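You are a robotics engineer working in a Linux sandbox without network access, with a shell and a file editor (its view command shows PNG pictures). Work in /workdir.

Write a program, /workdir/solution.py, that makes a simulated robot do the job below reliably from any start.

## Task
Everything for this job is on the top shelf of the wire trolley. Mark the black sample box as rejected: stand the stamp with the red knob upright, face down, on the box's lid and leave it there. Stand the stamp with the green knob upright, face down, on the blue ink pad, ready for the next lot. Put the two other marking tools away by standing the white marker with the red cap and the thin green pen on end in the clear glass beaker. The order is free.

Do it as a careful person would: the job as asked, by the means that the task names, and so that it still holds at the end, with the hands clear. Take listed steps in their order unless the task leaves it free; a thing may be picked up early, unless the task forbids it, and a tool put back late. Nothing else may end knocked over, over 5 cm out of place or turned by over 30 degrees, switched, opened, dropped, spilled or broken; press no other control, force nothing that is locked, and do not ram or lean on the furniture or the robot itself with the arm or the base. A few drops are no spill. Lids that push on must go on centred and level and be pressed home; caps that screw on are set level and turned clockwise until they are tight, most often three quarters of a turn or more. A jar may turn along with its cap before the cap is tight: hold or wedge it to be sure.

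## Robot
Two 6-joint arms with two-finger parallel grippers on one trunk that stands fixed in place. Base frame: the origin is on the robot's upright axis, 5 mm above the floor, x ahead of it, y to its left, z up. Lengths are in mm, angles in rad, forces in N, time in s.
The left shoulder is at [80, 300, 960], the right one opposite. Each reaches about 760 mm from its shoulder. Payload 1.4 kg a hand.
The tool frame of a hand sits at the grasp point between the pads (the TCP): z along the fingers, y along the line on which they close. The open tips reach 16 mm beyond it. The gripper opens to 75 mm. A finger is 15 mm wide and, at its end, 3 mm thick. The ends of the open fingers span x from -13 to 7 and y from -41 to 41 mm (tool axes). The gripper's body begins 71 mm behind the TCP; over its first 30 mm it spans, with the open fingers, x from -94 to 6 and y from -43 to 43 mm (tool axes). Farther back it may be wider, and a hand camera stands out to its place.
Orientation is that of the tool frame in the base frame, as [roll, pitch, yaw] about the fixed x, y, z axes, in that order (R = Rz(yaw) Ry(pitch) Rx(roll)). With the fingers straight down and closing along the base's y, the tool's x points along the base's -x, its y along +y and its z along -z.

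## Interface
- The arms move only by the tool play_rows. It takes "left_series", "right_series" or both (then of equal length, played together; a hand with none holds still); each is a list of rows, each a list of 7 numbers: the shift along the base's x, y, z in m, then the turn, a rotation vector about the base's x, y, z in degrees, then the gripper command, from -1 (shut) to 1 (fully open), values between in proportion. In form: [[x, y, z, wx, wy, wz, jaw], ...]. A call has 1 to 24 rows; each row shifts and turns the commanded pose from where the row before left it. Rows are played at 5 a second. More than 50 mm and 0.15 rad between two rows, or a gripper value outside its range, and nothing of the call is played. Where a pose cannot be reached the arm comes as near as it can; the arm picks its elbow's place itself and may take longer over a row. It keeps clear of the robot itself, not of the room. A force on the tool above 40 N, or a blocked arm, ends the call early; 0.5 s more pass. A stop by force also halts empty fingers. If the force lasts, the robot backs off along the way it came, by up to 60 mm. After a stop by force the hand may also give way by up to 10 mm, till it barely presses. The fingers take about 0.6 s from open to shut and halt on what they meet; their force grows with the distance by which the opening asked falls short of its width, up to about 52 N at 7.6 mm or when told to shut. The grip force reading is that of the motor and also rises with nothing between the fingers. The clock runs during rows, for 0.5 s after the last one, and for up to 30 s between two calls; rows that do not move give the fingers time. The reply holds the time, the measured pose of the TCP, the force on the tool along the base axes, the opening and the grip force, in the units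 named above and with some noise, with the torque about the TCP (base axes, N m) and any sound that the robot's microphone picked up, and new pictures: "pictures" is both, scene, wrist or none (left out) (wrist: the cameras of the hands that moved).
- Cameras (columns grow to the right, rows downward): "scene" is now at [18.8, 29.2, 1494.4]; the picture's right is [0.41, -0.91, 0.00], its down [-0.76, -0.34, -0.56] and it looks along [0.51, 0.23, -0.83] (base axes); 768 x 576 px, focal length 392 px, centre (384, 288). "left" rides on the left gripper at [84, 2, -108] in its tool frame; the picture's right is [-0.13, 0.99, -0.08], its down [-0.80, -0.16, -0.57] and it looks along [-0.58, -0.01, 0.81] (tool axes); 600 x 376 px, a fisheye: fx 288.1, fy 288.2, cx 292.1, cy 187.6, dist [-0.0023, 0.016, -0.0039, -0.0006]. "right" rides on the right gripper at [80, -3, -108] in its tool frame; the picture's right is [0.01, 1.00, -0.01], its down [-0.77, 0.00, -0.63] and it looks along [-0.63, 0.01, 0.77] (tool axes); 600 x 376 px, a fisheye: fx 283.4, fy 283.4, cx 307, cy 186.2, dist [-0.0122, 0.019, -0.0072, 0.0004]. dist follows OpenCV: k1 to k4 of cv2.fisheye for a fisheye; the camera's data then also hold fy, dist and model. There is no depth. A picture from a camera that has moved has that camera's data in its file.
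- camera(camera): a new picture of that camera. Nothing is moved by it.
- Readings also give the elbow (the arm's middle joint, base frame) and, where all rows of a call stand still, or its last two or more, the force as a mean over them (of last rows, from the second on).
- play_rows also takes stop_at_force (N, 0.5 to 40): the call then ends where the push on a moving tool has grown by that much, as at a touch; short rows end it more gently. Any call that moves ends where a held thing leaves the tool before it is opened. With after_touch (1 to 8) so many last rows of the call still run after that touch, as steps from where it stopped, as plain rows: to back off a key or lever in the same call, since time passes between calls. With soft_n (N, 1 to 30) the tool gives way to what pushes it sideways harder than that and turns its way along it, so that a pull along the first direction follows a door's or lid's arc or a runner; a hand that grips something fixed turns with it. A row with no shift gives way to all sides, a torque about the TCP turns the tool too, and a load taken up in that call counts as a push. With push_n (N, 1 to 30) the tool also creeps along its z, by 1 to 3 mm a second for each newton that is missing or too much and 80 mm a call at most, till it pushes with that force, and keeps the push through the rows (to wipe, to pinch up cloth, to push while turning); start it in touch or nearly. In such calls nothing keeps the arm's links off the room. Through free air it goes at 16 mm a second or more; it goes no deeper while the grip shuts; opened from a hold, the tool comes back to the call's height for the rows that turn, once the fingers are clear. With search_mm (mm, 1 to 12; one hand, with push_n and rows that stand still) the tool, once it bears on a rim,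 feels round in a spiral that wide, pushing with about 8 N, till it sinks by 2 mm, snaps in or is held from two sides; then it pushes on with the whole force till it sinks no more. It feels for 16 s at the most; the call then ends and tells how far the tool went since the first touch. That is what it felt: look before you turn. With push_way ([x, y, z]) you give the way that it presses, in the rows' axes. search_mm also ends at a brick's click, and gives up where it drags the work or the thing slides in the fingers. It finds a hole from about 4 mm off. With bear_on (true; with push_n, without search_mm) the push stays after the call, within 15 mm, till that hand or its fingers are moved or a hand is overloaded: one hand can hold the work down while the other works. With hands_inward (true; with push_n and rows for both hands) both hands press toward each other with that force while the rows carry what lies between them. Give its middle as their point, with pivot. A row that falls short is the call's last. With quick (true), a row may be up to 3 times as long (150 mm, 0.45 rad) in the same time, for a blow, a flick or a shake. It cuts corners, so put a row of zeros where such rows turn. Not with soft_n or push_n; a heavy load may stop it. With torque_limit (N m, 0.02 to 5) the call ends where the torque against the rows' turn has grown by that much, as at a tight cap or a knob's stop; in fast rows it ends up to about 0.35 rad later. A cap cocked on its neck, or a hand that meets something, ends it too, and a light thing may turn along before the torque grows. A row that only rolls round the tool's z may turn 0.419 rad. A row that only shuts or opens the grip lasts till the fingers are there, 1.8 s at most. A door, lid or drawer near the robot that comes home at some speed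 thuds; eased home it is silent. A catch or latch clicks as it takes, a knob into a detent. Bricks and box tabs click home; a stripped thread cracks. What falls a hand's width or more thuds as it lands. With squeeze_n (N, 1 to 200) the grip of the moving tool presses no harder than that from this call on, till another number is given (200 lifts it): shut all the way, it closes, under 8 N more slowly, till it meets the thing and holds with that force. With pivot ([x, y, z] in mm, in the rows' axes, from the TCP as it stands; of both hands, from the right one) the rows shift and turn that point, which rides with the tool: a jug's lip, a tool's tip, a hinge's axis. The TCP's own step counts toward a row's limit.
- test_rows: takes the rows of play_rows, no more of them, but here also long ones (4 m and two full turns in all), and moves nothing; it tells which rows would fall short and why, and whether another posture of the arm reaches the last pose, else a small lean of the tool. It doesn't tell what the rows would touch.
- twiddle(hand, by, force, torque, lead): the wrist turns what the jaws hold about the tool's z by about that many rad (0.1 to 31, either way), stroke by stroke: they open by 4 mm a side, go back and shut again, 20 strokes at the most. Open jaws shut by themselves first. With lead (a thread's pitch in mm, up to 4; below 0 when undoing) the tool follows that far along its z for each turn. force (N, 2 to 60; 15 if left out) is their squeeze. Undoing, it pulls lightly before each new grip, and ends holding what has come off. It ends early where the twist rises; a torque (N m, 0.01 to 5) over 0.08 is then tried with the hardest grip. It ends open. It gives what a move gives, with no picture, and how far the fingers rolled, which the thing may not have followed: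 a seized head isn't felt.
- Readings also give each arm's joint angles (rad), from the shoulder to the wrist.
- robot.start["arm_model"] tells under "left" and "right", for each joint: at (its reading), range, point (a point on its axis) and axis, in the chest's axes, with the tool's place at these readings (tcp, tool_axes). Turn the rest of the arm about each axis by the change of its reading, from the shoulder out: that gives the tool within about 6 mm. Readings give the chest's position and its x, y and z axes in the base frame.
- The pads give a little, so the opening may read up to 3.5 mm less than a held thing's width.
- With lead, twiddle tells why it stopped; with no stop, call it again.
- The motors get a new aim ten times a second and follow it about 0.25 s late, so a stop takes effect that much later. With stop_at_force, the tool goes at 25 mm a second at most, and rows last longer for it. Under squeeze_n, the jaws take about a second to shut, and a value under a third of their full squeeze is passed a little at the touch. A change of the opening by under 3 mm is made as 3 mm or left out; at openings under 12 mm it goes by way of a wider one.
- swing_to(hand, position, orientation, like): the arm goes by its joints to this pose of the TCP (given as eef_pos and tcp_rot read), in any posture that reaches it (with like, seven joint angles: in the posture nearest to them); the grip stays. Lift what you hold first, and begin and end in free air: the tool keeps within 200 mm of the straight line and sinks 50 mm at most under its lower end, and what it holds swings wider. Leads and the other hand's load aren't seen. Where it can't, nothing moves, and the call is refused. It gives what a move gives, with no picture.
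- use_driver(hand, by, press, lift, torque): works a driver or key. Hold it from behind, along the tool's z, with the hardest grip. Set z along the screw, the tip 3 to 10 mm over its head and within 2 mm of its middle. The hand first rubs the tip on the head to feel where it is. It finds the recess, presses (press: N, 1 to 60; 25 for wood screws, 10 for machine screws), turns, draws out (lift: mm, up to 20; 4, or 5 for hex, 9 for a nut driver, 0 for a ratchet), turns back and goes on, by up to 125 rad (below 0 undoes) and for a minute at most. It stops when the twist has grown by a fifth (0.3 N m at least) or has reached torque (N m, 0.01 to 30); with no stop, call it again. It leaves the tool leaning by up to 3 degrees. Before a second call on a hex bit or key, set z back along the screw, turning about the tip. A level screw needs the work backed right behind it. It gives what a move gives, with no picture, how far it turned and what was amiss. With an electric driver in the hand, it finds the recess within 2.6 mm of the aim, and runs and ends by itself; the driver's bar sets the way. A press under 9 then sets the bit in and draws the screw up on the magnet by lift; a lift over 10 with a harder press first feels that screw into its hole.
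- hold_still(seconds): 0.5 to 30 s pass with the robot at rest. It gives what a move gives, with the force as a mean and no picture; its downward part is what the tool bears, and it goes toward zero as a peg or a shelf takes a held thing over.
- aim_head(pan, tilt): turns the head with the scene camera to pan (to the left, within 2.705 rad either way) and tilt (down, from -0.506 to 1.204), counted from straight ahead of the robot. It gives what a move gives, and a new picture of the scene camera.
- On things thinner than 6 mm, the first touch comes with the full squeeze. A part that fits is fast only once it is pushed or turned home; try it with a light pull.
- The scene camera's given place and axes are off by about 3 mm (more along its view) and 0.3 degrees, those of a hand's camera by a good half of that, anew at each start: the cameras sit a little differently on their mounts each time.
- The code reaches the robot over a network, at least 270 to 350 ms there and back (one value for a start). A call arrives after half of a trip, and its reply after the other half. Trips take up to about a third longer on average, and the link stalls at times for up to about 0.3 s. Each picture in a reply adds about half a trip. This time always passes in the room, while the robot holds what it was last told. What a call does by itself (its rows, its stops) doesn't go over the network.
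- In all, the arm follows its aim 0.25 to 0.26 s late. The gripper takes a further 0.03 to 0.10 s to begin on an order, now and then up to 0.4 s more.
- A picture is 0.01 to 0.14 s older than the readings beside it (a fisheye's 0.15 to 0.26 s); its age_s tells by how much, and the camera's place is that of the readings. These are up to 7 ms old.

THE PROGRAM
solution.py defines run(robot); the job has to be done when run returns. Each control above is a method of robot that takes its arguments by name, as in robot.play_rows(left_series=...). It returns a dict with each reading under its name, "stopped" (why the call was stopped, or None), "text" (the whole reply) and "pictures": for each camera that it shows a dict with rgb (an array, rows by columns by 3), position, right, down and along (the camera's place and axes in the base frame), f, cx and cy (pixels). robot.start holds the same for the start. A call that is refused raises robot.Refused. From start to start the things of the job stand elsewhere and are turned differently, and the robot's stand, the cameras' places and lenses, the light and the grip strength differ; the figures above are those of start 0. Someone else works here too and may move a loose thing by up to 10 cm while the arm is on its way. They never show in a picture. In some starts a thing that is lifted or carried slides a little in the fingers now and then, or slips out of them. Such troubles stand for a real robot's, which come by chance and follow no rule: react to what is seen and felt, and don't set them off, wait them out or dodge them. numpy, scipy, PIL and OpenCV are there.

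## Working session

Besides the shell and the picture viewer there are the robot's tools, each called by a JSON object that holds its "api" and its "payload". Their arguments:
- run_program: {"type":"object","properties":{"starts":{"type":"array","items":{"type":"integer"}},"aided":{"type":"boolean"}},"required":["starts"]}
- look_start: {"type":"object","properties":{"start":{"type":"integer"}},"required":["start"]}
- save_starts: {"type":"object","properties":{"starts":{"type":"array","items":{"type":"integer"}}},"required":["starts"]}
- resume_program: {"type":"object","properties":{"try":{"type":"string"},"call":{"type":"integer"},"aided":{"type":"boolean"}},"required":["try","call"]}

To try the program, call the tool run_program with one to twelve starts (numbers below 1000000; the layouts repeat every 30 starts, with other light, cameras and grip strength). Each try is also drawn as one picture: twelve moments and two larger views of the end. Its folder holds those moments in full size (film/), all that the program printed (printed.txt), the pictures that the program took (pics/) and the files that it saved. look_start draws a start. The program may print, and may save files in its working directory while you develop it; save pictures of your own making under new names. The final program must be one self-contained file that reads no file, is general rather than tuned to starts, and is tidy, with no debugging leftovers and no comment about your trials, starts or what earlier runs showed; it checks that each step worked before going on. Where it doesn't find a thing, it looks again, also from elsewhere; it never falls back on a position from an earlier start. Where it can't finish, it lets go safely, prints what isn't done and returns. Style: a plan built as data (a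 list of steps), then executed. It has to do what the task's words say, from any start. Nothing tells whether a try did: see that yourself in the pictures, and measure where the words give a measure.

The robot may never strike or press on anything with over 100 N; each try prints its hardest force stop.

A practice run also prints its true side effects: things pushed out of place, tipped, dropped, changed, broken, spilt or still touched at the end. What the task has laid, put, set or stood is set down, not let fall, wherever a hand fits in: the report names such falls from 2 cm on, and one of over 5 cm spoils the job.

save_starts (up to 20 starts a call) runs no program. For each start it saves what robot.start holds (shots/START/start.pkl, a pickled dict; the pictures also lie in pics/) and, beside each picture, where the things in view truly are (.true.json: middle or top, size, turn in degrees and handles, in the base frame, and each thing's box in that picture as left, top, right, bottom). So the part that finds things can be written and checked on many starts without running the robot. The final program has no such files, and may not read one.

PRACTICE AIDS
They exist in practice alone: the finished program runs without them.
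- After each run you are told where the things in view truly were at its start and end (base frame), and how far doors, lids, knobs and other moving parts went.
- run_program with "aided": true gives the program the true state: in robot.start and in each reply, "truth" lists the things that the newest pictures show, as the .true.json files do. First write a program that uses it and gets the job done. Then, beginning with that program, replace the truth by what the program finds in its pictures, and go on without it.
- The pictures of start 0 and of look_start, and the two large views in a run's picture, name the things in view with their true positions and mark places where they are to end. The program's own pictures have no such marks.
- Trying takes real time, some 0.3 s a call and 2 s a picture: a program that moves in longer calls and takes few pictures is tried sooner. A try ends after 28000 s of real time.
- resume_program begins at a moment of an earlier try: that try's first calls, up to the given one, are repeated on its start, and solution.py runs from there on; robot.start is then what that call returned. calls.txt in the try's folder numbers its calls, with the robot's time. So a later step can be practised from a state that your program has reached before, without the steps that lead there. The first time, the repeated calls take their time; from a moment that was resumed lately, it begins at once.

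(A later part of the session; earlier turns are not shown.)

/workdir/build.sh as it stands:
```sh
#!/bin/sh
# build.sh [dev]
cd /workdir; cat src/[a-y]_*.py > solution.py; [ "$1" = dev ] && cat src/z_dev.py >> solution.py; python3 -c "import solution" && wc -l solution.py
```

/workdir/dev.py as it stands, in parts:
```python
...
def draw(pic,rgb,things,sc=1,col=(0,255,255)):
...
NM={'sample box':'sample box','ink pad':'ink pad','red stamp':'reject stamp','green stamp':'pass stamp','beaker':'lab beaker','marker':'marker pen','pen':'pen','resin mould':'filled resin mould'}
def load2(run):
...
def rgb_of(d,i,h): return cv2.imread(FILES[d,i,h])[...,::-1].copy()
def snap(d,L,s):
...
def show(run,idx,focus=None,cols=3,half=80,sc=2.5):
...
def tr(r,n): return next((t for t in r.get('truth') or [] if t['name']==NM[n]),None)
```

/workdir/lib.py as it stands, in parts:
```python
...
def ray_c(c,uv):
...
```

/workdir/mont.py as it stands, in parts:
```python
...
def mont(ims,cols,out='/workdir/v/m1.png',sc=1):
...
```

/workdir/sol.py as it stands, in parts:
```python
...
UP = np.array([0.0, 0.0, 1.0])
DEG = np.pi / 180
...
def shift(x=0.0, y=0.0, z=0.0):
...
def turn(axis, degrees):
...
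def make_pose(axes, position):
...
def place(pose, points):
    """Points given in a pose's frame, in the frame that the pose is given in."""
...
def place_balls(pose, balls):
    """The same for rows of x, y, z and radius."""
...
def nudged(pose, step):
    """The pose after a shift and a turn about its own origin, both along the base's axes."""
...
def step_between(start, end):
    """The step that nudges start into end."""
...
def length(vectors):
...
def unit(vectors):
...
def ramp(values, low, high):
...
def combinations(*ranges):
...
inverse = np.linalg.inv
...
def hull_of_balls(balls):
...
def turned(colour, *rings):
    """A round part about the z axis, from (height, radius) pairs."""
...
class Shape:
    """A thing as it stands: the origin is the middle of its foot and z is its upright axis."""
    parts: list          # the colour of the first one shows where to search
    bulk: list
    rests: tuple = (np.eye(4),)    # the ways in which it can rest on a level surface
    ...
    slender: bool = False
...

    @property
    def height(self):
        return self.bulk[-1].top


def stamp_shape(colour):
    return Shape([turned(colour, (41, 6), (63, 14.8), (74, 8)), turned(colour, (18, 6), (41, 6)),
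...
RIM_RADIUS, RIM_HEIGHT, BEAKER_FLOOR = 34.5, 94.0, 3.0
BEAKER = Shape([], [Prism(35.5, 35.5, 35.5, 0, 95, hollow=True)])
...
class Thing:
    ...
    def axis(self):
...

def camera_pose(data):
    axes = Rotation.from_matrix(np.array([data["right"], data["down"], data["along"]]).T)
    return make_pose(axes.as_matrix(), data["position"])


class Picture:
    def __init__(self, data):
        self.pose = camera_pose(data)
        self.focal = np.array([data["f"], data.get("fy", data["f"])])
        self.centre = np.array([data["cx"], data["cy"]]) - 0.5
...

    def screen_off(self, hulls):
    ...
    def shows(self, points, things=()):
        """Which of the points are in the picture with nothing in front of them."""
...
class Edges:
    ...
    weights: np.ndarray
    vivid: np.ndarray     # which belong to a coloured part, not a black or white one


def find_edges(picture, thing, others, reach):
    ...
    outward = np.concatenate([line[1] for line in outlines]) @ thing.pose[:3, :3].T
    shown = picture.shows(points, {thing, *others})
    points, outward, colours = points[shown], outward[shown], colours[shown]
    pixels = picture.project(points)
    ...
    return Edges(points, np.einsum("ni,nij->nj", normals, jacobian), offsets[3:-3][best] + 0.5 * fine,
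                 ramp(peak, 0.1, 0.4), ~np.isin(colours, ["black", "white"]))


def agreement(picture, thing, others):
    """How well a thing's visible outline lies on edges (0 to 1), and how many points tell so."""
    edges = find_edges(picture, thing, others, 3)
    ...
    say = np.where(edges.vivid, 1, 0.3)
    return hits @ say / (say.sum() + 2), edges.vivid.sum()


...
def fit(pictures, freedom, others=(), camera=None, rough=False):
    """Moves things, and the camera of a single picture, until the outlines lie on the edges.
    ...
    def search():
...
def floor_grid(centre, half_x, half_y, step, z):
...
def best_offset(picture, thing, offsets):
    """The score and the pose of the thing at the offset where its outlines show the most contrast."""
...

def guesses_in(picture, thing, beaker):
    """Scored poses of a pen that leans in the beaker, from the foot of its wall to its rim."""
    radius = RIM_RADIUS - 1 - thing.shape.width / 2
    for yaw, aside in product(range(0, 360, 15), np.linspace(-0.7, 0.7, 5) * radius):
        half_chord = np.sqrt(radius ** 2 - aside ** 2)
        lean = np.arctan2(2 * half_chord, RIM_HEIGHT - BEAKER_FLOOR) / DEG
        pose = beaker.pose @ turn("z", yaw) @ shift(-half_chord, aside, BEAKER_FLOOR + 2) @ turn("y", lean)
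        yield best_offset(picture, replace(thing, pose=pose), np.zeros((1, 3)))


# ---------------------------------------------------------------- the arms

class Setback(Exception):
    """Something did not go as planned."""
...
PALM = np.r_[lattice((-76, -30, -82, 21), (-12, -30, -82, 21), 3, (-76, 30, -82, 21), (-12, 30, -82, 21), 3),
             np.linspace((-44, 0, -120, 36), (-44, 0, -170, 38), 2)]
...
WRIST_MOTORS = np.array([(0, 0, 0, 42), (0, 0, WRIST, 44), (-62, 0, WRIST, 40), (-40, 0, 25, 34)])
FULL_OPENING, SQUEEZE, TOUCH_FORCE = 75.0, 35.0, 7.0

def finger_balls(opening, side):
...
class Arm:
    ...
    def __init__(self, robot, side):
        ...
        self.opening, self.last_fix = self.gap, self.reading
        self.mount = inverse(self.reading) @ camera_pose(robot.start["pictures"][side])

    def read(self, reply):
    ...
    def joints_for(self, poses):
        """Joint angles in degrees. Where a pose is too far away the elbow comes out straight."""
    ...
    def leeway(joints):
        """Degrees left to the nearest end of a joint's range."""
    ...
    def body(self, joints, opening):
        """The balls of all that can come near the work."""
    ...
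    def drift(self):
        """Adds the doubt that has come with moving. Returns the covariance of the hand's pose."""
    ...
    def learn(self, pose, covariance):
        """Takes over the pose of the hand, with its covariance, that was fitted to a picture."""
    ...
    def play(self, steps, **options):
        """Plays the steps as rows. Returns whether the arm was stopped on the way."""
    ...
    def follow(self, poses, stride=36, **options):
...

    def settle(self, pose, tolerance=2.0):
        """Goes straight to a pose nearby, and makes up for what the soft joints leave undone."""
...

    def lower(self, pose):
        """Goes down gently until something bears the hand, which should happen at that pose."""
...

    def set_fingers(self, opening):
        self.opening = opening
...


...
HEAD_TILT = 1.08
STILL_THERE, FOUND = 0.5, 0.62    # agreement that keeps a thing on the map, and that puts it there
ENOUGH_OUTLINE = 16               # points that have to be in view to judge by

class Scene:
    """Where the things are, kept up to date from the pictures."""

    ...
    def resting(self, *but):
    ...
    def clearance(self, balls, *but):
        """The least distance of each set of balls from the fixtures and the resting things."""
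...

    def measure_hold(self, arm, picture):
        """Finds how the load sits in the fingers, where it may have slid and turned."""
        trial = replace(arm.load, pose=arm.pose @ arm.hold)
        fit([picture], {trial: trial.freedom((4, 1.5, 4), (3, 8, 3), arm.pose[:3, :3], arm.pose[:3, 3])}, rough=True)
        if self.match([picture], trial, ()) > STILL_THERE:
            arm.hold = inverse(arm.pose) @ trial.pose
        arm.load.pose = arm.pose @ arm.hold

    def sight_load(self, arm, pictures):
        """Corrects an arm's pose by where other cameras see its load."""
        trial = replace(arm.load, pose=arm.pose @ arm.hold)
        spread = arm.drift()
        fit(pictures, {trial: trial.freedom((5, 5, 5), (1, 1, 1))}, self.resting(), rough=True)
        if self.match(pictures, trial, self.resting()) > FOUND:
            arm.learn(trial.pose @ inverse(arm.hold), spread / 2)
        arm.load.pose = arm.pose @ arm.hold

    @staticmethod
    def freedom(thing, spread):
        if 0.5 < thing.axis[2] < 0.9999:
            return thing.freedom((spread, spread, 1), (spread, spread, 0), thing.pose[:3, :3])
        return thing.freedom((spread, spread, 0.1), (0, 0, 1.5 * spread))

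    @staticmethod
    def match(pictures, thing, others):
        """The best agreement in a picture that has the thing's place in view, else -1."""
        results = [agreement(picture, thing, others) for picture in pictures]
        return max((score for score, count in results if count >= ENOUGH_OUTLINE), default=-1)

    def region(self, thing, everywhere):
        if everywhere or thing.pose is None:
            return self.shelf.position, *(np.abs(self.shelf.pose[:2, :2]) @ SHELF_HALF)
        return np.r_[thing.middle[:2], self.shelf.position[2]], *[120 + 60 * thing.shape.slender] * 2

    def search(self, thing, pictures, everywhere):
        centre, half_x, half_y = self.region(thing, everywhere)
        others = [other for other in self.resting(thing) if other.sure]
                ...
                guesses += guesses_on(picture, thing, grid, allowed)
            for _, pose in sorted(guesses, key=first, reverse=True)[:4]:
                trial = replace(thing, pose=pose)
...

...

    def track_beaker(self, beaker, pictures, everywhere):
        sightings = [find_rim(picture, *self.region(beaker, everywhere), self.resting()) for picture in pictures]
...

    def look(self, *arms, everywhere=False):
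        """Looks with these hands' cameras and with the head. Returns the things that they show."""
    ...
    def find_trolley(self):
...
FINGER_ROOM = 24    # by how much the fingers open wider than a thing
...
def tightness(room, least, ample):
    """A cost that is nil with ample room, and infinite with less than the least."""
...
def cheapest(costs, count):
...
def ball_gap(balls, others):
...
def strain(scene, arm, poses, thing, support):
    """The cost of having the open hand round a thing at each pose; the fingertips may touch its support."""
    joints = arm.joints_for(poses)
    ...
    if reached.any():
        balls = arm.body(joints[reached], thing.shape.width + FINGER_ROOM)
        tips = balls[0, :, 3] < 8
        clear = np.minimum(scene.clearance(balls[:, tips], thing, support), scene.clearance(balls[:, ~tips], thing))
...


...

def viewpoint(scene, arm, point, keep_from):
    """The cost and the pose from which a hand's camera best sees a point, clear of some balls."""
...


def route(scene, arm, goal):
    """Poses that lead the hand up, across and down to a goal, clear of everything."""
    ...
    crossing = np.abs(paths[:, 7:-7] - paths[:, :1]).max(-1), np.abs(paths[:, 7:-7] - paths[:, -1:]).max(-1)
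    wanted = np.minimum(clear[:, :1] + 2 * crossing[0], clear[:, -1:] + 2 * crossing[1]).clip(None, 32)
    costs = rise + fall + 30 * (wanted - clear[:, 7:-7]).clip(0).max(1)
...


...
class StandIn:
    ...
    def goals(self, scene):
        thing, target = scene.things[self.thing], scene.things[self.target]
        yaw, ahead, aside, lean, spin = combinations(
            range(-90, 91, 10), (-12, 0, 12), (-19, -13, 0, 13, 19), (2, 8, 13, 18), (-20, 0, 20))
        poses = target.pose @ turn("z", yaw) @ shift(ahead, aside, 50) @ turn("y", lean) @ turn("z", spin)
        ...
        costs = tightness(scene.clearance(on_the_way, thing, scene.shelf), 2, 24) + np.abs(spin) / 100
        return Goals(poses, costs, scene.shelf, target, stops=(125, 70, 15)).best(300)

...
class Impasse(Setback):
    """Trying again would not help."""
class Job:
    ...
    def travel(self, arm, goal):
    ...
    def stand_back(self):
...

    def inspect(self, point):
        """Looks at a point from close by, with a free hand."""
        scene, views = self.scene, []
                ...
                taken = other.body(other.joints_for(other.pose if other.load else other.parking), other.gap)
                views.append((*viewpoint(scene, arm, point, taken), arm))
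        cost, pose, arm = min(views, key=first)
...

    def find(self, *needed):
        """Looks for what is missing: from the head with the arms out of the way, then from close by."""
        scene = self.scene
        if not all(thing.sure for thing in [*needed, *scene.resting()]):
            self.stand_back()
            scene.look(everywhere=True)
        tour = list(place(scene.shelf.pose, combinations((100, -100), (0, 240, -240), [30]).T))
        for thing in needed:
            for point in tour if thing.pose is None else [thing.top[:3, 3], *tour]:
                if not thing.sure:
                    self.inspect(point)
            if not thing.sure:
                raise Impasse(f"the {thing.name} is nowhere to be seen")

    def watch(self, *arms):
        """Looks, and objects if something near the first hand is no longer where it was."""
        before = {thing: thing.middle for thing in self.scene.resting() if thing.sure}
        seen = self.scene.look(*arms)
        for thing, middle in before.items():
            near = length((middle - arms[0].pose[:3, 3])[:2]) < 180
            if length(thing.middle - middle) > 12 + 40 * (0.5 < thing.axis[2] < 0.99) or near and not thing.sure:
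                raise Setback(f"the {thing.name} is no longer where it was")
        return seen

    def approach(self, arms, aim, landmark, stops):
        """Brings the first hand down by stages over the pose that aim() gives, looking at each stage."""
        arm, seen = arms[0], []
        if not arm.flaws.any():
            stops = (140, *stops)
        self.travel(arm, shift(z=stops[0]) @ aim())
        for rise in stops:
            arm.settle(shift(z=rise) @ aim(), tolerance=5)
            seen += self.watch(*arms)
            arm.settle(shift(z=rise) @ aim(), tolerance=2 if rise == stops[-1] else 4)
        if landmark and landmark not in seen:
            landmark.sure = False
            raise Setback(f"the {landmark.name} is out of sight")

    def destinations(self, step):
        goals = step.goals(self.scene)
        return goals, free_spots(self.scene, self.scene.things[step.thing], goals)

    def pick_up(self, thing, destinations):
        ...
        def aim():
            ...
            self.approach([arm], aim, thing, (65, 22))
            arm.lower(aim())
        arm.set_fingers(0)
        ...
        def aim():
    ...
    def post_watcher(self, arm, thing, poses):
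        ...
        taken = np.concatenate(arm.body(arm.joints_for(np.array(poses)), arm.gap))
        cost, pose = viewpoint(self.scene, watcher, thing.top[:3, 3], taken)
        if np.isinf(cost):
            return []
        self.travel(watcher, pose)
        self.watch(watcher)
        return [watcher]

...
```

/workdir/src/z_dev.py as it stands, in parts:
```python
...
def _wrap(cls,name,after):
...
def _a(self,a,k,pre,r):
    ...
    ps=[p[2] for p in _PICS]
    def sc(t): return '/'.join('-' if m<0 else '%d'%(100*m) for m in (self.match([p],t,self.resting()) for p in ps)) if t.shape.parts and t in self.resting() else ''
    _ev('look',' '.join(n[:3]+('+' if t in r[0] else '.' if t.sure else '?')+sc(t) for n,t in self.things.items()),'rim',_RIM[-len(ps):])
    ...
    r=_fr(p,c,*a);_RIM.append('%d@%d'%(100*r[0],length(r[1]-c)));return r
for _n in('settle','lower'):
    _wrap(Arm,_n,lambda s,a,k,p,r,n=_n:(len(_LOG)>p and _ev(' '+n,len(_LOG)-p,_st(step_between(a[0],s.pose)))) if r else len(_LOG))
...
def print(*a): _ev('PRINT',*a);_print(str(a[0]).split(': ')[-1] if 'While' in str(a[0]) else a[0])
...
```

```bash
cd /workdir && cat > ed.py <<'E'
def sub(f,old,new,n=1):
    f=f'/workdir/src/{f}.py';s=open(f).read();assert s.count(old)>=1,(f,old);assert n is None or s.count(old)==n,(f,old,s.count(old));open(f,'w').write(s.replace(old,new))
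def span(f,a,b,new):
    f=f'/workdir/src/{f}.py';s=open(f).read();i=s.index(a);j=s.index(b,i+1) if b else len(s);open(f,'w').write(s[:i]+new+s[j:])
E
python3 - <<'E'
from ed import *
span('e_arm','    def settle(','    def set_fingers','''    def settle(self, pose, tolerance):
        """Goes straight to a pose nearby, and makes up for what the soft joints leave undone."""
        start, asked = self.pose, np.zeros(6)
        for _ in range(5):
            step = step_between(self.pose, pose)
            step[2] *= not -1 < step[2] < 4
            if length(step[:3]) < tolerance and length(step[3:]) < 0.6 * tolerance * DEG:
                return
            asked += step
            self.follow([nudged(self.pose, step)], stride=15)
            undone = asked - step_between(start, self.pose)
            if length(undone[:3]) > 24:
                self.follow([nudged(self.pose, -undone)], stride=15)
                raise Setback("something holds the hand back")

    def sink(self, height):
        """Creeps down to a height, or until something bears the hand. Returns the height it got to."""
        for call in range(6):
            before = self.pose[2, 3]
            if before < height + 4:
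                break
            rows = int(np.clip(round((before - height) / CREEP_PER_ROW), 2, 24))
            self.play([np.zeros(6)] * rows, push_n=TOUCH_FORCE, push_way=[0, 0, -1])
            if call and before - self.pose[2, 3] < 1:
                break
        return self.pose[2, 3]

    def touch_down(self, height):
        if abs(self.sink(height - 16) - height) > 11:
            raise Setback("the hand did not touch down where it should")

''')
sub('e_arm','FULL_OPENING, SQUEEZE, TOUCH_FORCE = 75.0, 35.0, 7.0','FULL_OPENING, CREEP_PER_ROW = 75.0, 3.2\nSQUEEZE, TOUCH_FORCE = 40.0, 2.0')
sub('g_plan','''        balls = arm.body(joints[reached], thing.shape.width + FINGER_ROOM)
''','''        shut = [place_balls(poses[reached], finger_balls(thing.shape.width, side)) for side in (-1, 1)]
        balls = np.concatenate([arm.body(joints[reached], thing.shape.width + FINGER_ROOM), *shut], 1)
''')
sub('g_plan','having the open hand round','having the hand round')
span('g_plan','def viewpoint(','def route(','''def viewpoint(scene, arm, foot, keep_from):
    """The cost and the pose from which a hand best sees what stands on a spot, clear of some balls.

    The more other things the picture takes in, the better it can be fitted to the map.
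    """
    point = foot + UP * RIM_HEIGHT
    yaw, tilt, ahead, aside, distance = combinations(
        range(-100, 101, 20), range(-20, 31, 10), (14, 22, 30), range(-36, 37, 12), range(200, 501, 50))
    sight = turn("x", aside) @ turn("y", -ahead) @ shift(z=distance)
    hands = shift(*point) @ turn("z", yaw) @ turn("y", 180 - tilt) @ shift(*-(arm.mount + sight)[:, :3, 3].T)
    eyes, joints = (hands @ arm.mount)[:, :3, 3], arm.joints_for(hands)

    def in_view(points):
        local = place(inverse(hands), np.reshape(points, (-1, 3)))
        return arm.view.shows(local.reshape(-1, 3)).reshape(local.shape[:2])

    landmarks = in_view([thing.middle for thing in scene.resting() if thing.sure and thing.shape.parts]).sum(1)
    costs = tightness(arm.leeway(joints), 4, 14) + distance / 250 + 6 * (1 - unit(eyes - point)[:, 2])
    costs += 5 / (1 + landmarks) + 4 * (1 - in_view(foot + combinations((-45, 45), (-45, 45), (0, 95, 140)).T).mean(1))
    chosen = cheapest(costs, 2500)
    balls = arm.body(joints[chosen], arm.opening)
    cone = np.linspace(np.r_[point, 25] + 0 * chosen[:, None], np.c_[eyes[chosen], 0 * chosen], 10, axis=1)[:, 2:]
    costs = costs[chosen] + tightness(scene.clearance(balls), 30, 50) + tightness(ball_gap(balls, keep_from), 55, 85)
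    costs += 2 * ramp(ball_gap(cone, keep_from), 10, -25)
    return min(zip(costs, hands[chosen]), key=first, default=(np.inf, None))


''')
sub('g_plan','''    wanted = np.minimum(clear[:, :1] + 2 * crossing[0], clear[:, -1:] + 2 * crossing[1]).clip(None, 32)''','''    wanted = np.minimum(clear[:, :1] + 2 * crossing[0], clear[:, -1:] + 2 * crossing[1]).clip(12, 32)''')
sub('g_plan','''range(-90, 91, 10), (-12, 0, 12), (-19, -13, 0, 13, 19), (2, 8, 13, 18), (-20, 0, 20))''','''range(-90, 91, 10), offsets, offsets, (1, 7, 13, 18), (-20, 0, 20))''')
sub('g_plan','''        yaw, ahead, aside, lean, spin = combinations(''','''        offsets = (-20, -14, -7, 0, 7, 14, 20)
        yaw, ahead, aside, lean, spin = combinations(''')
sub('g_plan','stops=(125, 70, 15)','stops=(128, 65)')
sub('e_arm','''        self.mount = inverse(self.reading) @ camera_pose(robot.start["pictures"][side])
''','''        self.view = Picture(robot.start["pictures"][side])    # what the camera takes in, in the tool frame
        self.view.pose = self.mount = inverse(self.reading) @ self.view.pose
        self.view.screen_off([hull_of_balls(np.r_[finger_balls(60, -1), finger_balls(60, 1)]), hull_of_balls(PALM)])
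''')
sub('c_vision','''def camera_pose(data):
    axes = Rotation.from_matrix(np.array([data["right"], data["down"], data["along"]]).T)
    return make_pose(axes.as_matrix(), data["position"])


''','')
sub('c_vision','''        self.pose = camera_pose(data)
''','''        axes = Rotation.from_matrix(np.array([data["right"], data["down"], data["along"]]).T)
        self.pose = make_pose(axes.as_matrix(), data["position"])
''')
# share in view
sub('c_vision','''    vivid: np.ndarray     # which belong to a coloured part, not a black or white one
''','''    vivid: np.ndarray     # which belong to a coloured part, not a black or white one
    share: float          # how much of the coloured outline is in view
''')
sub('c_vision','''    shown = picture.shows(points, {thing, *others})
''','''    shown, vivid = picture.shows(points, {thing, *others}), ~np.isin(colours, ["black", "white"])
''')
sub('c_vision','''~np.isin(colours, ["black", "white"]))
''','''vivid[shown], shown[vivid].mean())
''')
sub('c_vision','''(0 to 1), and how many points tell so."""''','''(0 to 1), and the share of it in view."""''')
sub('c_vision','edges.vivid.sum()','edges.share * (edges.vivid.sum() >= 14)')
span('d_find','def guesses_in(',None,'''def guesses_in(picture, thing, beaker):
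    """Scored poses of a pen that stands or leans in the beaker."""
    room = RIM_RADIUS + 3 - thing.shape.width / 2
    feet = floor_grid((0, 0), room, room, 3.5, 0).reshape(-1, 3)
    for lean, step in ((1, 360), (9, 60), (17, 30), (23, 20), (29, 15)):
        for pose in beaker.pose @ turn("z", np.arange(0, 360, step)) @ shift(z=BEAKER_FLOOR + 2) @ turn("y", lean):
            at_rim = feet[:, :2] + pose[:2, 2] / pose[2, 2] * (RIM_HEIGHT - BEAKER_FLOOR)
            inside = np.maximum(length(feet), length(at_rim)) < room
            if inside.any():
                yield best_offset(picture, replace(thing, pose=pose), feet[inside])

''')
span('f_scene','STILL_THERE, FOUND =','class Scene','''GONE, STILL_THERE, FOUND = 0.3, 0.5, 0.6    # agreement of a thing's outline with the pictures


''')
span('f_scene','    def measure_hold(','    def region(','''    def measure_hold(self, arm, picture):
        """Finds how the load sits in the fingers, where it may have slid and turned."""
        load, hand = arm.load, arm.pose
        load.pose = hand @ arm.hold
        for slide, twist in ((2, 1.5), (6, 10)):
            trial = replace(load)
            freedom = trial.freedom((slide, 1.5, slide), (2, twist, 2), hand[:3, :3], hand[:3, 3])
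            fit([picture], {trial: freedom}, rough=True)
            if self.match([picture], trial) > max(STILL_THERE, self.match([picture], load) + 0.1):
                load.pose, arm.hold = trial.pose, inverse(hand) @ trial.pose

    def sight_load(self, arm, pictures):
        """Corrects an arm's pose and its hold by where other cameras see its load."""
        trial, hand = replace(arm.load), arm.pose
        freedom = trial.freedom((5, 5, 5), (1, 4, 1), hand[:3, :3], hand[:3, 3])
        fit(pictures, {trial: freedom}, self.resting(), rough=True)
        if self.match(pictures, trial, self.resting()) > FOUND:
            arm.learn(make_pose(hand[:3, :3], (trial.pose @ inverse(arm.hold))[:3, 3]), arm.drift())
            arm.load.pose, arm.hold = trial.pose, inverse(arm.pose) @ trial.pose

    @staticmethod
    def freedom(thing, spread):
        if thing.on_end:
            return thing.freedom((spread, spread, 1), (1.5 * spread, 1.5 * spread, 0), thing.pose[:3, :3])
        return thing.freedom((spread, spread, 0.1), (0, 0, 1.5 * spread))

    @staticmethod
    def scores(pictures, thing, others=(), least_share=0.15):
        """The agreement in each picture that has enough of the thing's place in view."""
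        results = [agreement(picture, thing, others) for picture in pictures]
        return [score for score, share in results if share > least_share]

    def match(self, *args):
        return max(self.scores(*args), default=0)

''')
span('f_scene','            for _, pose in sorted(guesses','    def track_beaker(','''            for _, pose in sorted(guesses, key=first, reverse=True)[:5]:
                trial = replace(thing, pose=pose)
                fit(pictures, {trial: self.freedom(trial, 4)}, others)
                scores = self.scores(pictures, trial, others, 0.3) or [0]
                results.append((0.7 * max(scores) + 0.3 * np.mean(scores) - self.oddness(trial, thing), trial))
        score, found = max(results, key=first, default=(0, None))
        if score > FOUND:
            thing.pose, thing.stretch, thing.sure = found.pose, found.stretch, True
        return score > FOUND

    def oddness(self, trial, thing):
        """How much more a picture has to show to have a thing fallen over, or lying across the beaker."""
        beaker = self.things["beaker"]
        if trial.axis[2] > 0.5:
            return 0
        crossing = beaker.sure and beaker.distance(place(trial.pose, trial.balls()[:, :3])).min() < 2
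        fallen = not thing.shape.slender if thing.pose is None else thing.axis[2] > 0.5
        return 0.12 * fallen + 0.2 * crossing

    def track(self, thing, pictures, everywhere):
        """Follows a thing if it has moved. Returns whether the pictures show it."""
        if thing.shape is BEAKER:
            return self.track_beaker(thing, pictures, everywhere)
        if thing.sure:
            scores = self.scores(pictures, thing, self.resting())
            if not scores or max(scores) > STILL_THERE:
                return bool(scores)
            thing.sure = max(scores) > GONE or not self.scores(pictures, thing, self.resting(), 0.5)
        return self.search(thing, pictures, everywhere)

''')
sub('b_shapes','''    @property
    def top(self):''','''    @property
    def on_end(self):
        return self.shape.slender and self.axis[2] > 0.5

    @property
    def top(self):''')
span('h_job','    def find(','    def destinations(','''    def find(self, *needed):
        """Looks for what is missing: from the head with the arms out of the way, then from close by."""
        scene = self.scene
        if not all(thing.sure for thing in needed):
            self.stand_back()
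            scene.look(everywhere=True)
        tour = list(place(scene.shelf.pose, combinations((100, -100), (0, 240, -240), [0]).T))
        for thing in needed:
            for spot in tour if thing.pose is None else [scene.region(thing, False)[0], *tour]:
                if not thing.sure:
                    self.inspect(spot)
            if not thing.sure:
                raise Impasse(f"the {thing.name} is nowhere to be seen")

    def watch(self, *arms):
        """Looks, and objects if something near the first hand is no longer where it was."""
        before = {thing: thing.middle for thing in self.scene.resting() if thing.sure}
        seen = self.scene.look(*arms)
        for thing, middle in before.items():
            near = length((np.array([middle, thing.middle]) - arms[0].pose[:3, 3])[:, :2]).min() < 220
            if near and (length(thing.middle - middle) > 12 or not thing.sure):
                raise Setback(f"the {thing.name} is no longer where it was")
        return seen

    def approach(self, arms, aim, landmark, stops):
        """Brings the first hand down by stages over the pose that aim() gives, looking at each stage."""
        arm, seen = arms[0], []
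        if not arm.flaws.any():
            self.travel(arm, shift(z=140) @ aim())
            self.watch(arm)
        self.travel(arm, shift(z=stops[0]) @ aim())
        for rise in stops:
            if rise < stops[0] and arm.sink(aim()[2, 3] + rise) > aim()[2, 3] + rise + 12:
                raise Setback("something is in the hand's way")
            seen += self.watch(*arms)
            arm.settle(shift(z=rise) @ aim(), tolerance=2.5)
        if landmark and landmark not in seen:
            landmark.sure = False
            raise Setback(f"the {landmark.name} is out of sight")

''')
sub('h_job','arm.lower(aim())','arm.touch_down(aim()[2, 3])',2)
sub('h_job','''    def inspect(self, point):
        """Looks at a point from''','''    def inspect(self, spot):
        """Looks at a spot of the shelf from''')
sub('h_job','viewpoint(scene, arm, point, taken)','viewpoint(scene, arm, spot, taken)')
sub('h_job','watcher, thing.top[:3, 3], taken)','watcher, thing.position, taken)')
sub('h_job','''        self.travel(watcher, pose)
        self.watch(watcher)
''','''        self.travel(watcher, pose)
        self.watch(arm, watcher)
''')
sub('z_dev',"for m in (self.match([p],t,self.resting()) for p in ps))","for m in (max(self.scores([p],t,self.resting()),default=-1) for p in ps))")
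sub('z_dev',"for _n in('settle','lower'):","_wrap(Arm,'sink',lambda s,a,k,p,r:_ev(' sink',len(_LOG)-p[0],'%.1f'%(r[0]-a[0]),(s.pose[:2,3]-p[1][:2,3]).round(1)) if r else (len(_LOG),s.pose))\nfor _n in('settle',):")
E
cat >> dev.py <<'E'
class Fake:
    def __init__(s,d,L):
        s.start=dict(L[0][2]);s.start['pictures']={h:dict(c,rgb=rgb_of(d,0,h)) for h,c in s.start['pictures'].items()}
    def aim_head(s,**k): pass
    def camera(s,camera): return {'pictures':{camera:s.pic}}
def scene_of(d,L):
    ro=Fake(d,L);sc=Scene(ro);i=next(i for i,x in enumerate(L) if x[0]=='camera');ro.pic=dict(L[i][2]['pictures']['scene'],rgb=rgb_of(d,i,'scene'));sc.find_trolley();return sc
def looks(d,L,S,lo=0,hi=9999):
    g=[]
    for s in S:
        g.append(s)
        if s[1]=='scene':
            if lo<=s[0]<=hi: x=[snap(d,L,a) for a in g];yield s[0],[a[0] for a in x],[a[1] for a in x],x[0][2]
            g=[]
E
cat > t15.py <<'E'
from dev import *
import time
d,L,S=load2('007');sc=scene_of(d,L)
for i,pics,rgbs,th in [*looks(d,L,S,162,195),*looks(d,L,S,328,340)]:
    sc.things=th;o=''
    for n in ('marker','pen')[:1+(i>300)]:
        t=th[n];t.sure=False;t0=time.time();ok=sc.search(t,pics,False);T=next((tr(L[j][2],n) for j in range(i,i-9,-1) if tr(L[j][2],n)))
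        o+=f" {n} {ok} {np.round(sc.scores(pics,t,sc.resting()),2)} {(t.middle-T['centre']).round()} {np.arccos(t.axis[2])/DEG:.0f}/{T.get('tilt')} {time.time()-t0:.1f}s"
    print(i,o)
E
python3 t15.py
```

```text
164  marker True [0.73 0.55 0.87] [11.  9.  1.] 6/90 1.0s
168  marker True [0.74] [2. 9. 3.] 1/90 0.2s
171  marker True [0.48 0.67] [3. 8. 2.] 1/90 0.6s
174  marker True [0.39 0.73] [3. 9. 1.] 1/90 0.6s
178  marker True [0.74] [2. 9. 3.] 1/90 0.5s
182  marker True [0.64 0.72] [ 5.  8. -0.] 1/90 0.9s
186  marker True [0.76] [7. 7. 3.] 1/90 0.6s
189  marker True [0.73] [2. 9. 3.] 1/90 0.5s
192  marker False [] [ 3. 12.  1.] 3/90 0.4s
194  marker True [0.73] [2. 9. 3.] 1/90 0.2s
331  marker True [0.91 0.63 0.56] [ 5.  6. -1.] 20/73 1.0s pen True [0.01 0.65 0.86] [-2.  7.  8.] 23/65 1.0s
335  marker True [0.73] [ 7.  9. -8.] 23/73 0.2s pen True [0.94] [0. 8. 2.] 25/65 0.3s
336  marker True [0.72] [ 3.  8. -1.] 19/73 0.2s pen True [0.94] [1. 8. 2.] 24/65 0.3s
```

```bash
cd /workdir
./build.sh dev
```

```text
1404 solution.py
```

{"api": "run_program", "payload": {"starts": [19,7,3], "aided": true}}

```text
start 19: the program ran to its end; ended at 465 s after 274 calls; force stops 0; side effects: none; picture: runs/009_start19/film.png
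truly, at the start (base frame, mm): reject stamp middle [633.0, -79.0, 628.0], turned -3.0 degrees; sample box middle [501.0, 88.0, 604.0], turned -3.0 degrees; pass stamp middle [648.0, 50.0, 614.0], turned -3.0 degrees; ink pad middle [633.0, -79.0, 584.0], turned -3.0 degrees; marker pen middle [462.0, -79.0, 586.0], turned -3.0 degrees; lab beaker middle [615.0, -218.0, 624.0], turned -3.0 degrees; pen middle [497.0, -204.0, 582.0], turned -3.0 degrees
truly, at the end (base frame, mm): reject stamp middle [501.0, 86.0, 669.0], turned 18.0 degrees; sample box middle [503.0, 88.0, 604.0], turned -3.0 degrees; pass stamp middle [648.0, -73.0, 628.0], turned -5.0 degrees; ink pad middle [641.0, -75.0, 584.0], turned -4.0 degrees; marker pen middle [616.0, -213.0, 648.0], turned -153.0 degrees; lab beaker middle [618.0, -214.0, 624.0], turned 0.0 degrees; pen middle [424.0, -241.0, 581.0], turned -51.0 degrees
truly, parts that move: bake oven door latch turns from 0 (shut) to 90 (open) degrees: 0 at the start, 0 to 0 on the way, 0 at the end; bake oven door turns from 0 (shut) to 100 (open) degrees: 0 at the start, 0 to 0 on the way, 0 at the end
the marker is no longer where it was.
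the hand did not touch down where it should.
no hand can bring the pen to its place.
no hand can bring the pen to its place.
Not done: stand the pen in the beaker.

start 7: the program ran to its end; ended at 381 s after 201 calls; force stops 0; side effects: none; picture: runs/009_start7/film.png
truly, at the start (base frame, mm): reject stamp middle [452.0, 65.0, 628.0], turned 6.0 degrees; sample box middle [294.0, 208.0, 604.0], turned 6.0 degrees; pass stamp middle [445.0, 195.0, 614.0], turned 6.0 degrees; ink pad middle [452.0, 65.0, 584.0], turned 6.0 degrees; marker pen middle [283.0, 37.0, 586.0], turned 6.0 degrees; lab beaker middle [457.0, -75.0, 625.0], turned 6.0 degrees; pen middle [339.0, -80.0, 582.0], turned 6.0 degrees; filled resin mould middle [460.0, 296.0, 590.0], turned 6.0 degrees
truly, at the end (base frame, mm): reject stamp middle [296.0, 208.0, 668.0], turned 7.0 degrees; sample box middle [294.0, 208.0, 604.0], turned 6.0 degrees; pass stamp middle [452.0, 64.0, 628.0], turned 6.0 degrees; ink pad middle [452.0, 65.0, 584.0], turned 6.0 degrees; marker pen middle [453.0, -84.0, 649.0], turned 176.0 degrees; lab beaker middle [471.0, -79.0, 625.0], turned 8.0 degrees; pen middle [470.0, -95.0, 648.0], turned -141.0 degrees; filled resin mould middle [460.0, 296.0, 590.0], turned 6.0 degrees
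the beaker is no longer where it was.

start 3: the program ran to its end; ended at 540 s after 279 calls; force stops 0; side effects: pen main is still touched; picture: runs/009_start3/film.png
truly, at the start (base frame, mm): reject stamp middle [553.0, 99.0, 633.0], turned 0.0 degrees; sample box middle [414.0, 259.0, 611.0], turned 0.0 degrees; pass stamp middle [562.0, 228.0, 619.0], turned 0.0 degrees; ink pad middle [553.0, 99.0, 589.0], turned 0.0 degrees; marker pen middle [382.0, 90.0, 591.0], turned 0.0 degrees; lab beaker middle [542.0, -41.0, 630.0], turned 0.0 degrees; pen middle [424.0, -33.0, 587.0], turned 0.0 degrees; filled resin mould middle [589.0, 327.0, 595.0], turned 0.0 degrees
truly, at the end (base frame, mm): reject stamp middle [417.0, 259.0, 676.0], turned 19.0 degrees; sample box middle [414.0, 258.0, 611.0], turned 0.0 degrees; pass stamp middle [554.0, 97.0, 633.0], turned -1.0 degrees; ink pad middle [554.0, 98.0, 589.0], turned 0.0 degrees; marker pen middle [543.0, -56.0, 654.0], turned 18.0 degrees; lab beaker middle [546.0, -46.0, 630.0], turned 0.0 degrees; pen middle [370.0, 11.0, 627.0], turned 24.0 degrees; wire trolley middle [468.0, 24.0, 452.0], turned -4.0 degrees; filled resin mould middle [589.0, 327.0, 595.0], turned 0.0 degrees
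truly, parts that move: bake oven door turns from 0 (shut) to 100 (open) degrees: 0 at the start, 0 to 0 on the way, 0 at the end; bake oven door latch turns from 0 (shut) to 90 (open) degrees: 0 at the start, 0 to 0 on the way, 0 at the end
the pen is no longer where it was.
the beaker is no longer where it was.
the beaker is no longer where it was.
the beaker is no longer where it was.
the beaker is no longer where it was.
the beaker is no longer where it was.
the beaker is no longer where it was.
the beaker is no longer where it was.
the beaker is no longer where it was.
the beaker is no longer where it was.
the beaker is no longer where it was.
the beaker is no longer where it was.
the beaker is no longer where it was.
the beaker is no longer where it was.
the beaker is no longer where it was.
the beaker is no longer where it was.
the beaker is no longer where it was.
the beaker is no longer where it was.
the beaker is no longer where it was.
the beaker is no longer where it was.
Not done: stand the pen in the beaker.
```

```bash
cd /workdir; cat > ev.sh <<'E'
#!/bin/sh
# ev.sh RUN FROM TO [grep -v pattern]
awk -v a=$2 -v b=$3 '$1>=a && $1<=b' /workdir/runs/$1/ev.txt | grep -Ev "${4:-zzzz}" | sed 's/While.*: //; s/  */ /g; s/\[ /[/g; s/ \]/]/g; s/^ //; s/\.\([] ]\)/\1/g; s/-0\([] ]\)/0\1/g; s/ hold \[0 0 0\] \[0 0 0\]//'"; s/'//g" | cut -c1-200
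E
chmod +x ev.sh; grep -h -e PRINT -e END -e ODD runs/009_start3/ev.txt | head -3 | cut -c1-4 | paste -sd' '; grep -h ODD runs/009*/ev.txt | cut -c1-200; ./ev.sh 009_start19 40 300 'fix|look|settle'| paste -sd'|'
```

```text
123  141  147 
41 sink 2 0.0 [2.1 0.1]|48 fingers r 0 28.9|51 SET_DOWN |52 travel r [631 -79 696] y35 t58|59 sink 2 1.5 [0 0.1]|64 sink 2 17.8 [8.8 4.5]|65 fingers r 53 52.9|68 CARRY_OUT stand the marker in the beaker|68 PICK_UP |69 fingers r 42 41.8|70 travel r [455 -77 658] y-3 t0|74 sink 1 4.0 [-1.5 -0.2]|76 PRINT the marker is no longer where it was.|76 PICK_UP |77 fingers r 42 41.8|78 travel r [423 -168 658] y-18 t5|84 sink 3 3.7 [3.7 1.3]|90 sink 2 14.5 [-3.9 -0.5]|91 fingers r 0 15.9|94 SET_DOWN |95 travel r [404 -256 616] y-37 t4|101 sink 3 15.0 [4.4 -1]|102 fingers r 42 41.9|105 PICK_UP |106 fingers r 42 41.9|107 travel r [462 -298 659] y-37 t-14|112 sink 2 -0.3 [-1 1.1]|116 sink 2 9.8 [1 0.1]|117 fingers r 0 19.3|120 SET_DOWN |121 travel l [559 42 862] y-40 t29|124 sight [0.6 -2 -1.4] [0 0 0]|126 travel r [610 -218 829] y-10 t72|129 sight [0 0 0] [0 0 0]|131 sink 1 -2.6 [-5 -0.8]|134 sight [0 0 0] [0 0 0]|136 sink 2 4.6 [4.3 1.5]|136 PRINT the hand did not touch down where it should.|136 SET_DOWN |137 travel l [487 21 852] y-100 t20|140 sight [0 0 0] [0 0 0]|141 travel r [609 -224 827] y20 t64|144 sight [-1.1 -0.9 -3.7] [0 0 0]|147 sink 1 -0.4 [-3.5 -0.9]|150 sight [0 0 0] [0 0 0]|153 sink 2 18.2 [9.3 0.6]|154 fingers r 42 42.3|158 CARRY_OUT stand the pen in the beaker|158 PICK_UP |159 travel l [290 370 970] y0 t0|160 fingers r 34 35.3|161 travel r [484 -214 659] y-11 t15|170 sink 2 2.4 [1.7 0.2]|176 sink 2 17.1 [-3.7 -1.1]|177 fingers r 0 8.7|180 SET_DOWN |181 travel r [423 -227 619] y-36 t14|186 sink 2 16.9 [0.1 0.2]|187 fingers r 34 33.7|190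 PICK_UP |191 fingers r 34 33.7|192 travel r [461 -257 659] y-36 t-15|197 sink 1 0.4 [-2.9 0.1]|202 sink 2 13.6 [-0.8 0.5]|203 fingers r 0 8.4|206 SET_DOWN |213 sink 4 15.2 [10.3 -0.3]|214 fingers r 34 33.5|217 PICK_UP |217 PRINT no hand can bring the pen to its place.|218 travel r [290 -370 970] y0 t0|219 CARRY_OUT stand the red stamp on the sample box|219 CARRY_OUT stand the green stamp on the ink pad|219 CARRY_OUT stand the marker in the beaker|219 CARRY_OUT stand the pen in the beaker|219 PICK_UP |220 fingers r 34 33.5|221 travel r [473 -257 659] y-36 t-10|225 sink 1 3.8 [-0.4 0.9]|232 sink 2 12.4 [1.7 0.1]|233 fingers r 0 8.3|236 SET_DOWN |242 sink 2 15.8 [6.8 -0.1]|243 fingers r 34 34.3|246 PICK_UP |247 fingers r 34 34.3|248 travel r [430 -229 658] y-36 t-4|254 sink 3 -0.1 [0 0]|258 sink 2 13.5 [-0.4 0.2]|259 fingers r 0 8.8|262 SET_DOWN |263 travel r [414 -242 616] y-52 t-5|268 sink 3 15.4 [4.5 -0.1]|269 fingers r 34 33.7|272 PICK_UP |272 PRINT no hand can bring the pen to its place.|273 travel r [290 -370 970] y0 t0|274 PRINT Not done: stand the pen in the beaker.|274 END cpu 74 t 464.9
```

```bash
cd /workdir && ./ev.sh 009_start3 120 123 'fix|settle'; ./ev.sh 009_start3 137 153 'fix|settle'; ./ev.sh 009_start7 0 300 | grep -B3 PRINT; python3 - <<'E'
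from dev import *
show('009_start19',(128,133,149),'marker',half=100,sc=2);a=cv2.imread('v/m1.png')
show('009_start3',(140,141,143),'beaker',half=100,sc=2);b=cv2.imread('v/m1.png')
mont([a,b],1)
E
```

```text
121 sink 2 0.9 [0.3 1.8]
123 look sam+82/47 ink+86/91 red+8/74 gre+67/51 bea mar.-/- pen+81/96 res+90/20 rim [-3@75, 2@143]
123 PRINT the pen is no longer where it was.
123 PICK_UP 
138 look sam+65/69 ink+-/84 red+63/74 gre.-/30 bea mar+68/- pen res+89/32 rim [-4@37, 6@116]
138 SET_DOWN 
139 travel r [363 7 621] y26 t16
141 look sam+77/58 ink+-/73 red+71/68 gre.-/38 bea? mar+76/- pen res.-/30 rim [0@100, 0@55]
141 PRINT the beaker is no longer where it was.
142 look sam+59 ink+73 red+68 gre.37 bea? mar.- pen res.31 rim [0@219]
142 INSPECT [548.43041096 -43.69937738 581]
143 travel l [487 108 912] y0 t9
145 sight [0 0 0] [0 0 0]
145 look sam+-/60 ink+91/70 red+-/66 gre+54/31 bea+ mar+68/- pen res+93/40 rim [23@110, 1@354]
145 SET_DOWN 
147 look sam+72/55 ink+-/69 red+71/62 gre.-/32 bea? mar+76/- pen res.-/41 rim [0@102, 1@44]
147 PRINT the beaker is no longer where it was.
148 travel l [290 370 970] y0 t0
149 look sam+54 ink+67 red+64 gre.30 bea? mar.- pen res.41 rim [0@151]
149 INSPECT [549.68041096 -44.94937738 581]
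150 travel l [489 107 912] y0 t9
152 sight [0 0 0] [0 0 0]
152 look sam+-/55 ink+91/69 red+-/63 gre+56/30 bea+ mar+69/- pen res+93/44 rim [17@109, 0@354]
152 SET_DOWN 
166 fix l [7 0.1 11] [-0.8 0.2 1.4]
167 sight [-2.6 1.7 -1.6] [0 0 0]
167 look sam+-/-/86 ink+-/82/88 red+-/-/71 gre+-/83/- bea? mar+53/-/- pen res+-/-/95 rim [2@115, 0@63, 0@164]
167 PRINT the beaker is no longer where it was.
```

View /workdir/v/m1.png

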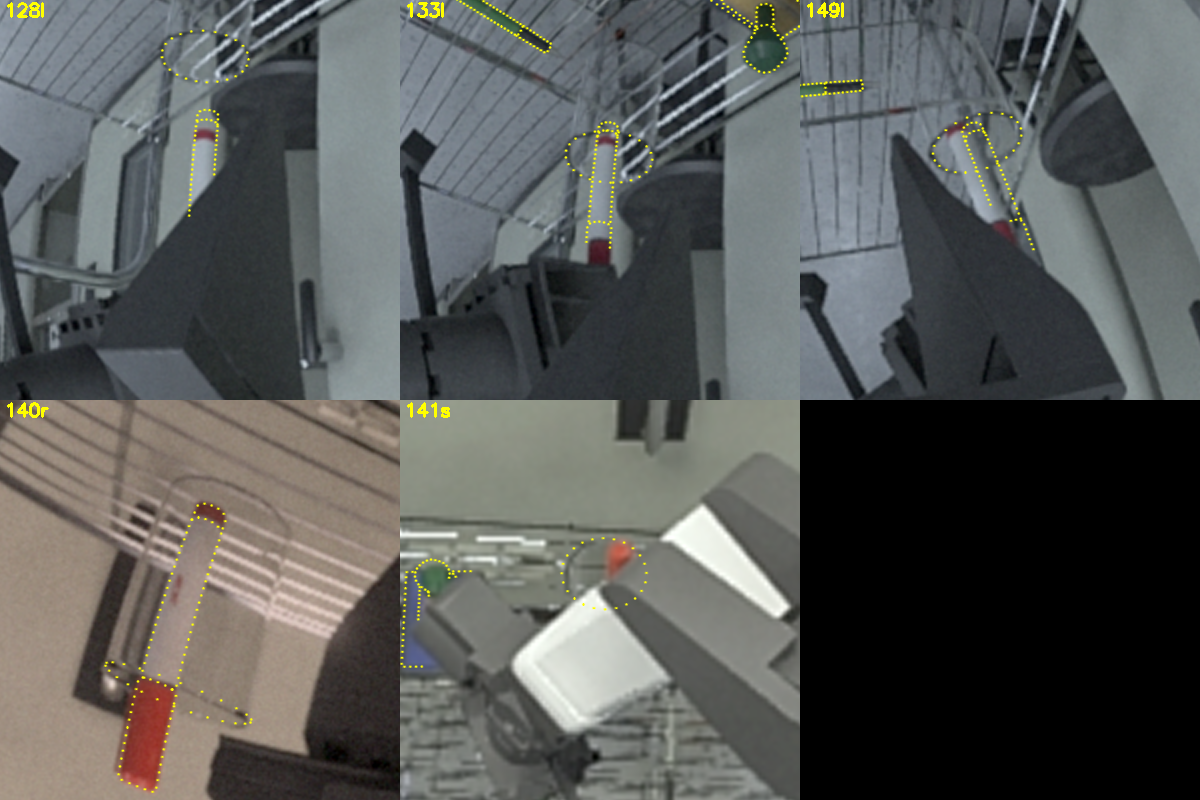

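```bash
cd /workdir && cat >> dev.py <<'E'
def drift(run,every=5):
    d,L,S=load2(run);T={};k=0
    for s in S:
        T.update({t['name']:t for t in L[s[0]][2].get('truth') or []})
        if s[1]=='scene':
            k+=1
            if k%every==1: print(s[0],' '.join('%s%d,%d'%(n[:2]+':',*(s[4][n][0][:2,3]-T[NM[n]]['centre'][:2]).round()) for n in('sample box','ink pad','beaker','green stamp','resin mould') if s[4][n][0] is not None and NM[n] in T))
def with_screens(p,im):
    import lib
    c=dict(f=p.focal[0],fy=p.focal[1],cx=p.centre[0],cy=p.centre[1]);c.update({} if p.fisheye is None else {'dist':p.fisheye})
    u,v=np.meshgrid(np.arange(0,p.size[0],2),np.arange(0,p.size[1],2));P=place(p.pose,2000*lib.ray_c(c,np.stack([u,v],-1)).reshape(-1,3))
    m=cv2.resize(p.shows(P).reshape(u.shape).astype('uint8'),tuple(p.size));cv2.drawContours(im,cv2.findContours(m,cv2.RETR_LIST,1)[0],-1,(255,0,255),1);return im
E
python3 - <<'E'
from dev import *
drift('009_start3',8);ims=[]
for run,idx in(('009_start3',(141,122)),('009_start7',(162,166))):
    d,L,S=load2(run)
    for s in S:
        if s[0] in idx:
            p,rgb,th=snap(d,L,s);im=with_screens(p,draw(p,rgb,list(th.values())));ims.append(im[100:476,84:684] if s[1]=='scene' else im)
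mont(ims,2)
E
```

```text
5 sa:-1,1 in:-3,0 be:0,0 gr:1,3
42 sa:0,4 in:-1,3 be:-1,0 gr:0,3 re:-1,4
79 sa:0,5 in:-1,1 be:0,0 gr:4,2 re:-2,1
127 sa:-1,3 in:0,2 be:2,2 gr:4,3 re:3,13
152 sa:-1,6 in:0,3 be:4,2 gr:3,5 re:2,8
170 sa:-2,3 in:-1,2 be:4,1 gr:2,4 re:-2,4
189 sa:-3,4 in:-1,2 be:4,1 gr:2,4 re:-2,4
207 sa:-3,3 in:-1,2 be:4,1 gr:2,4 re:-3,3
225 sa:-4,3 in:-1,2 be:4,1 gr:2,5 re:-4,3
244 sa:-4,2 in:-1,2 be:4,2 gr:1,5 re:-4,3
263 sa:-4,1 in:-2,2 be:4,2 gr:1,5 re:-5,3
```

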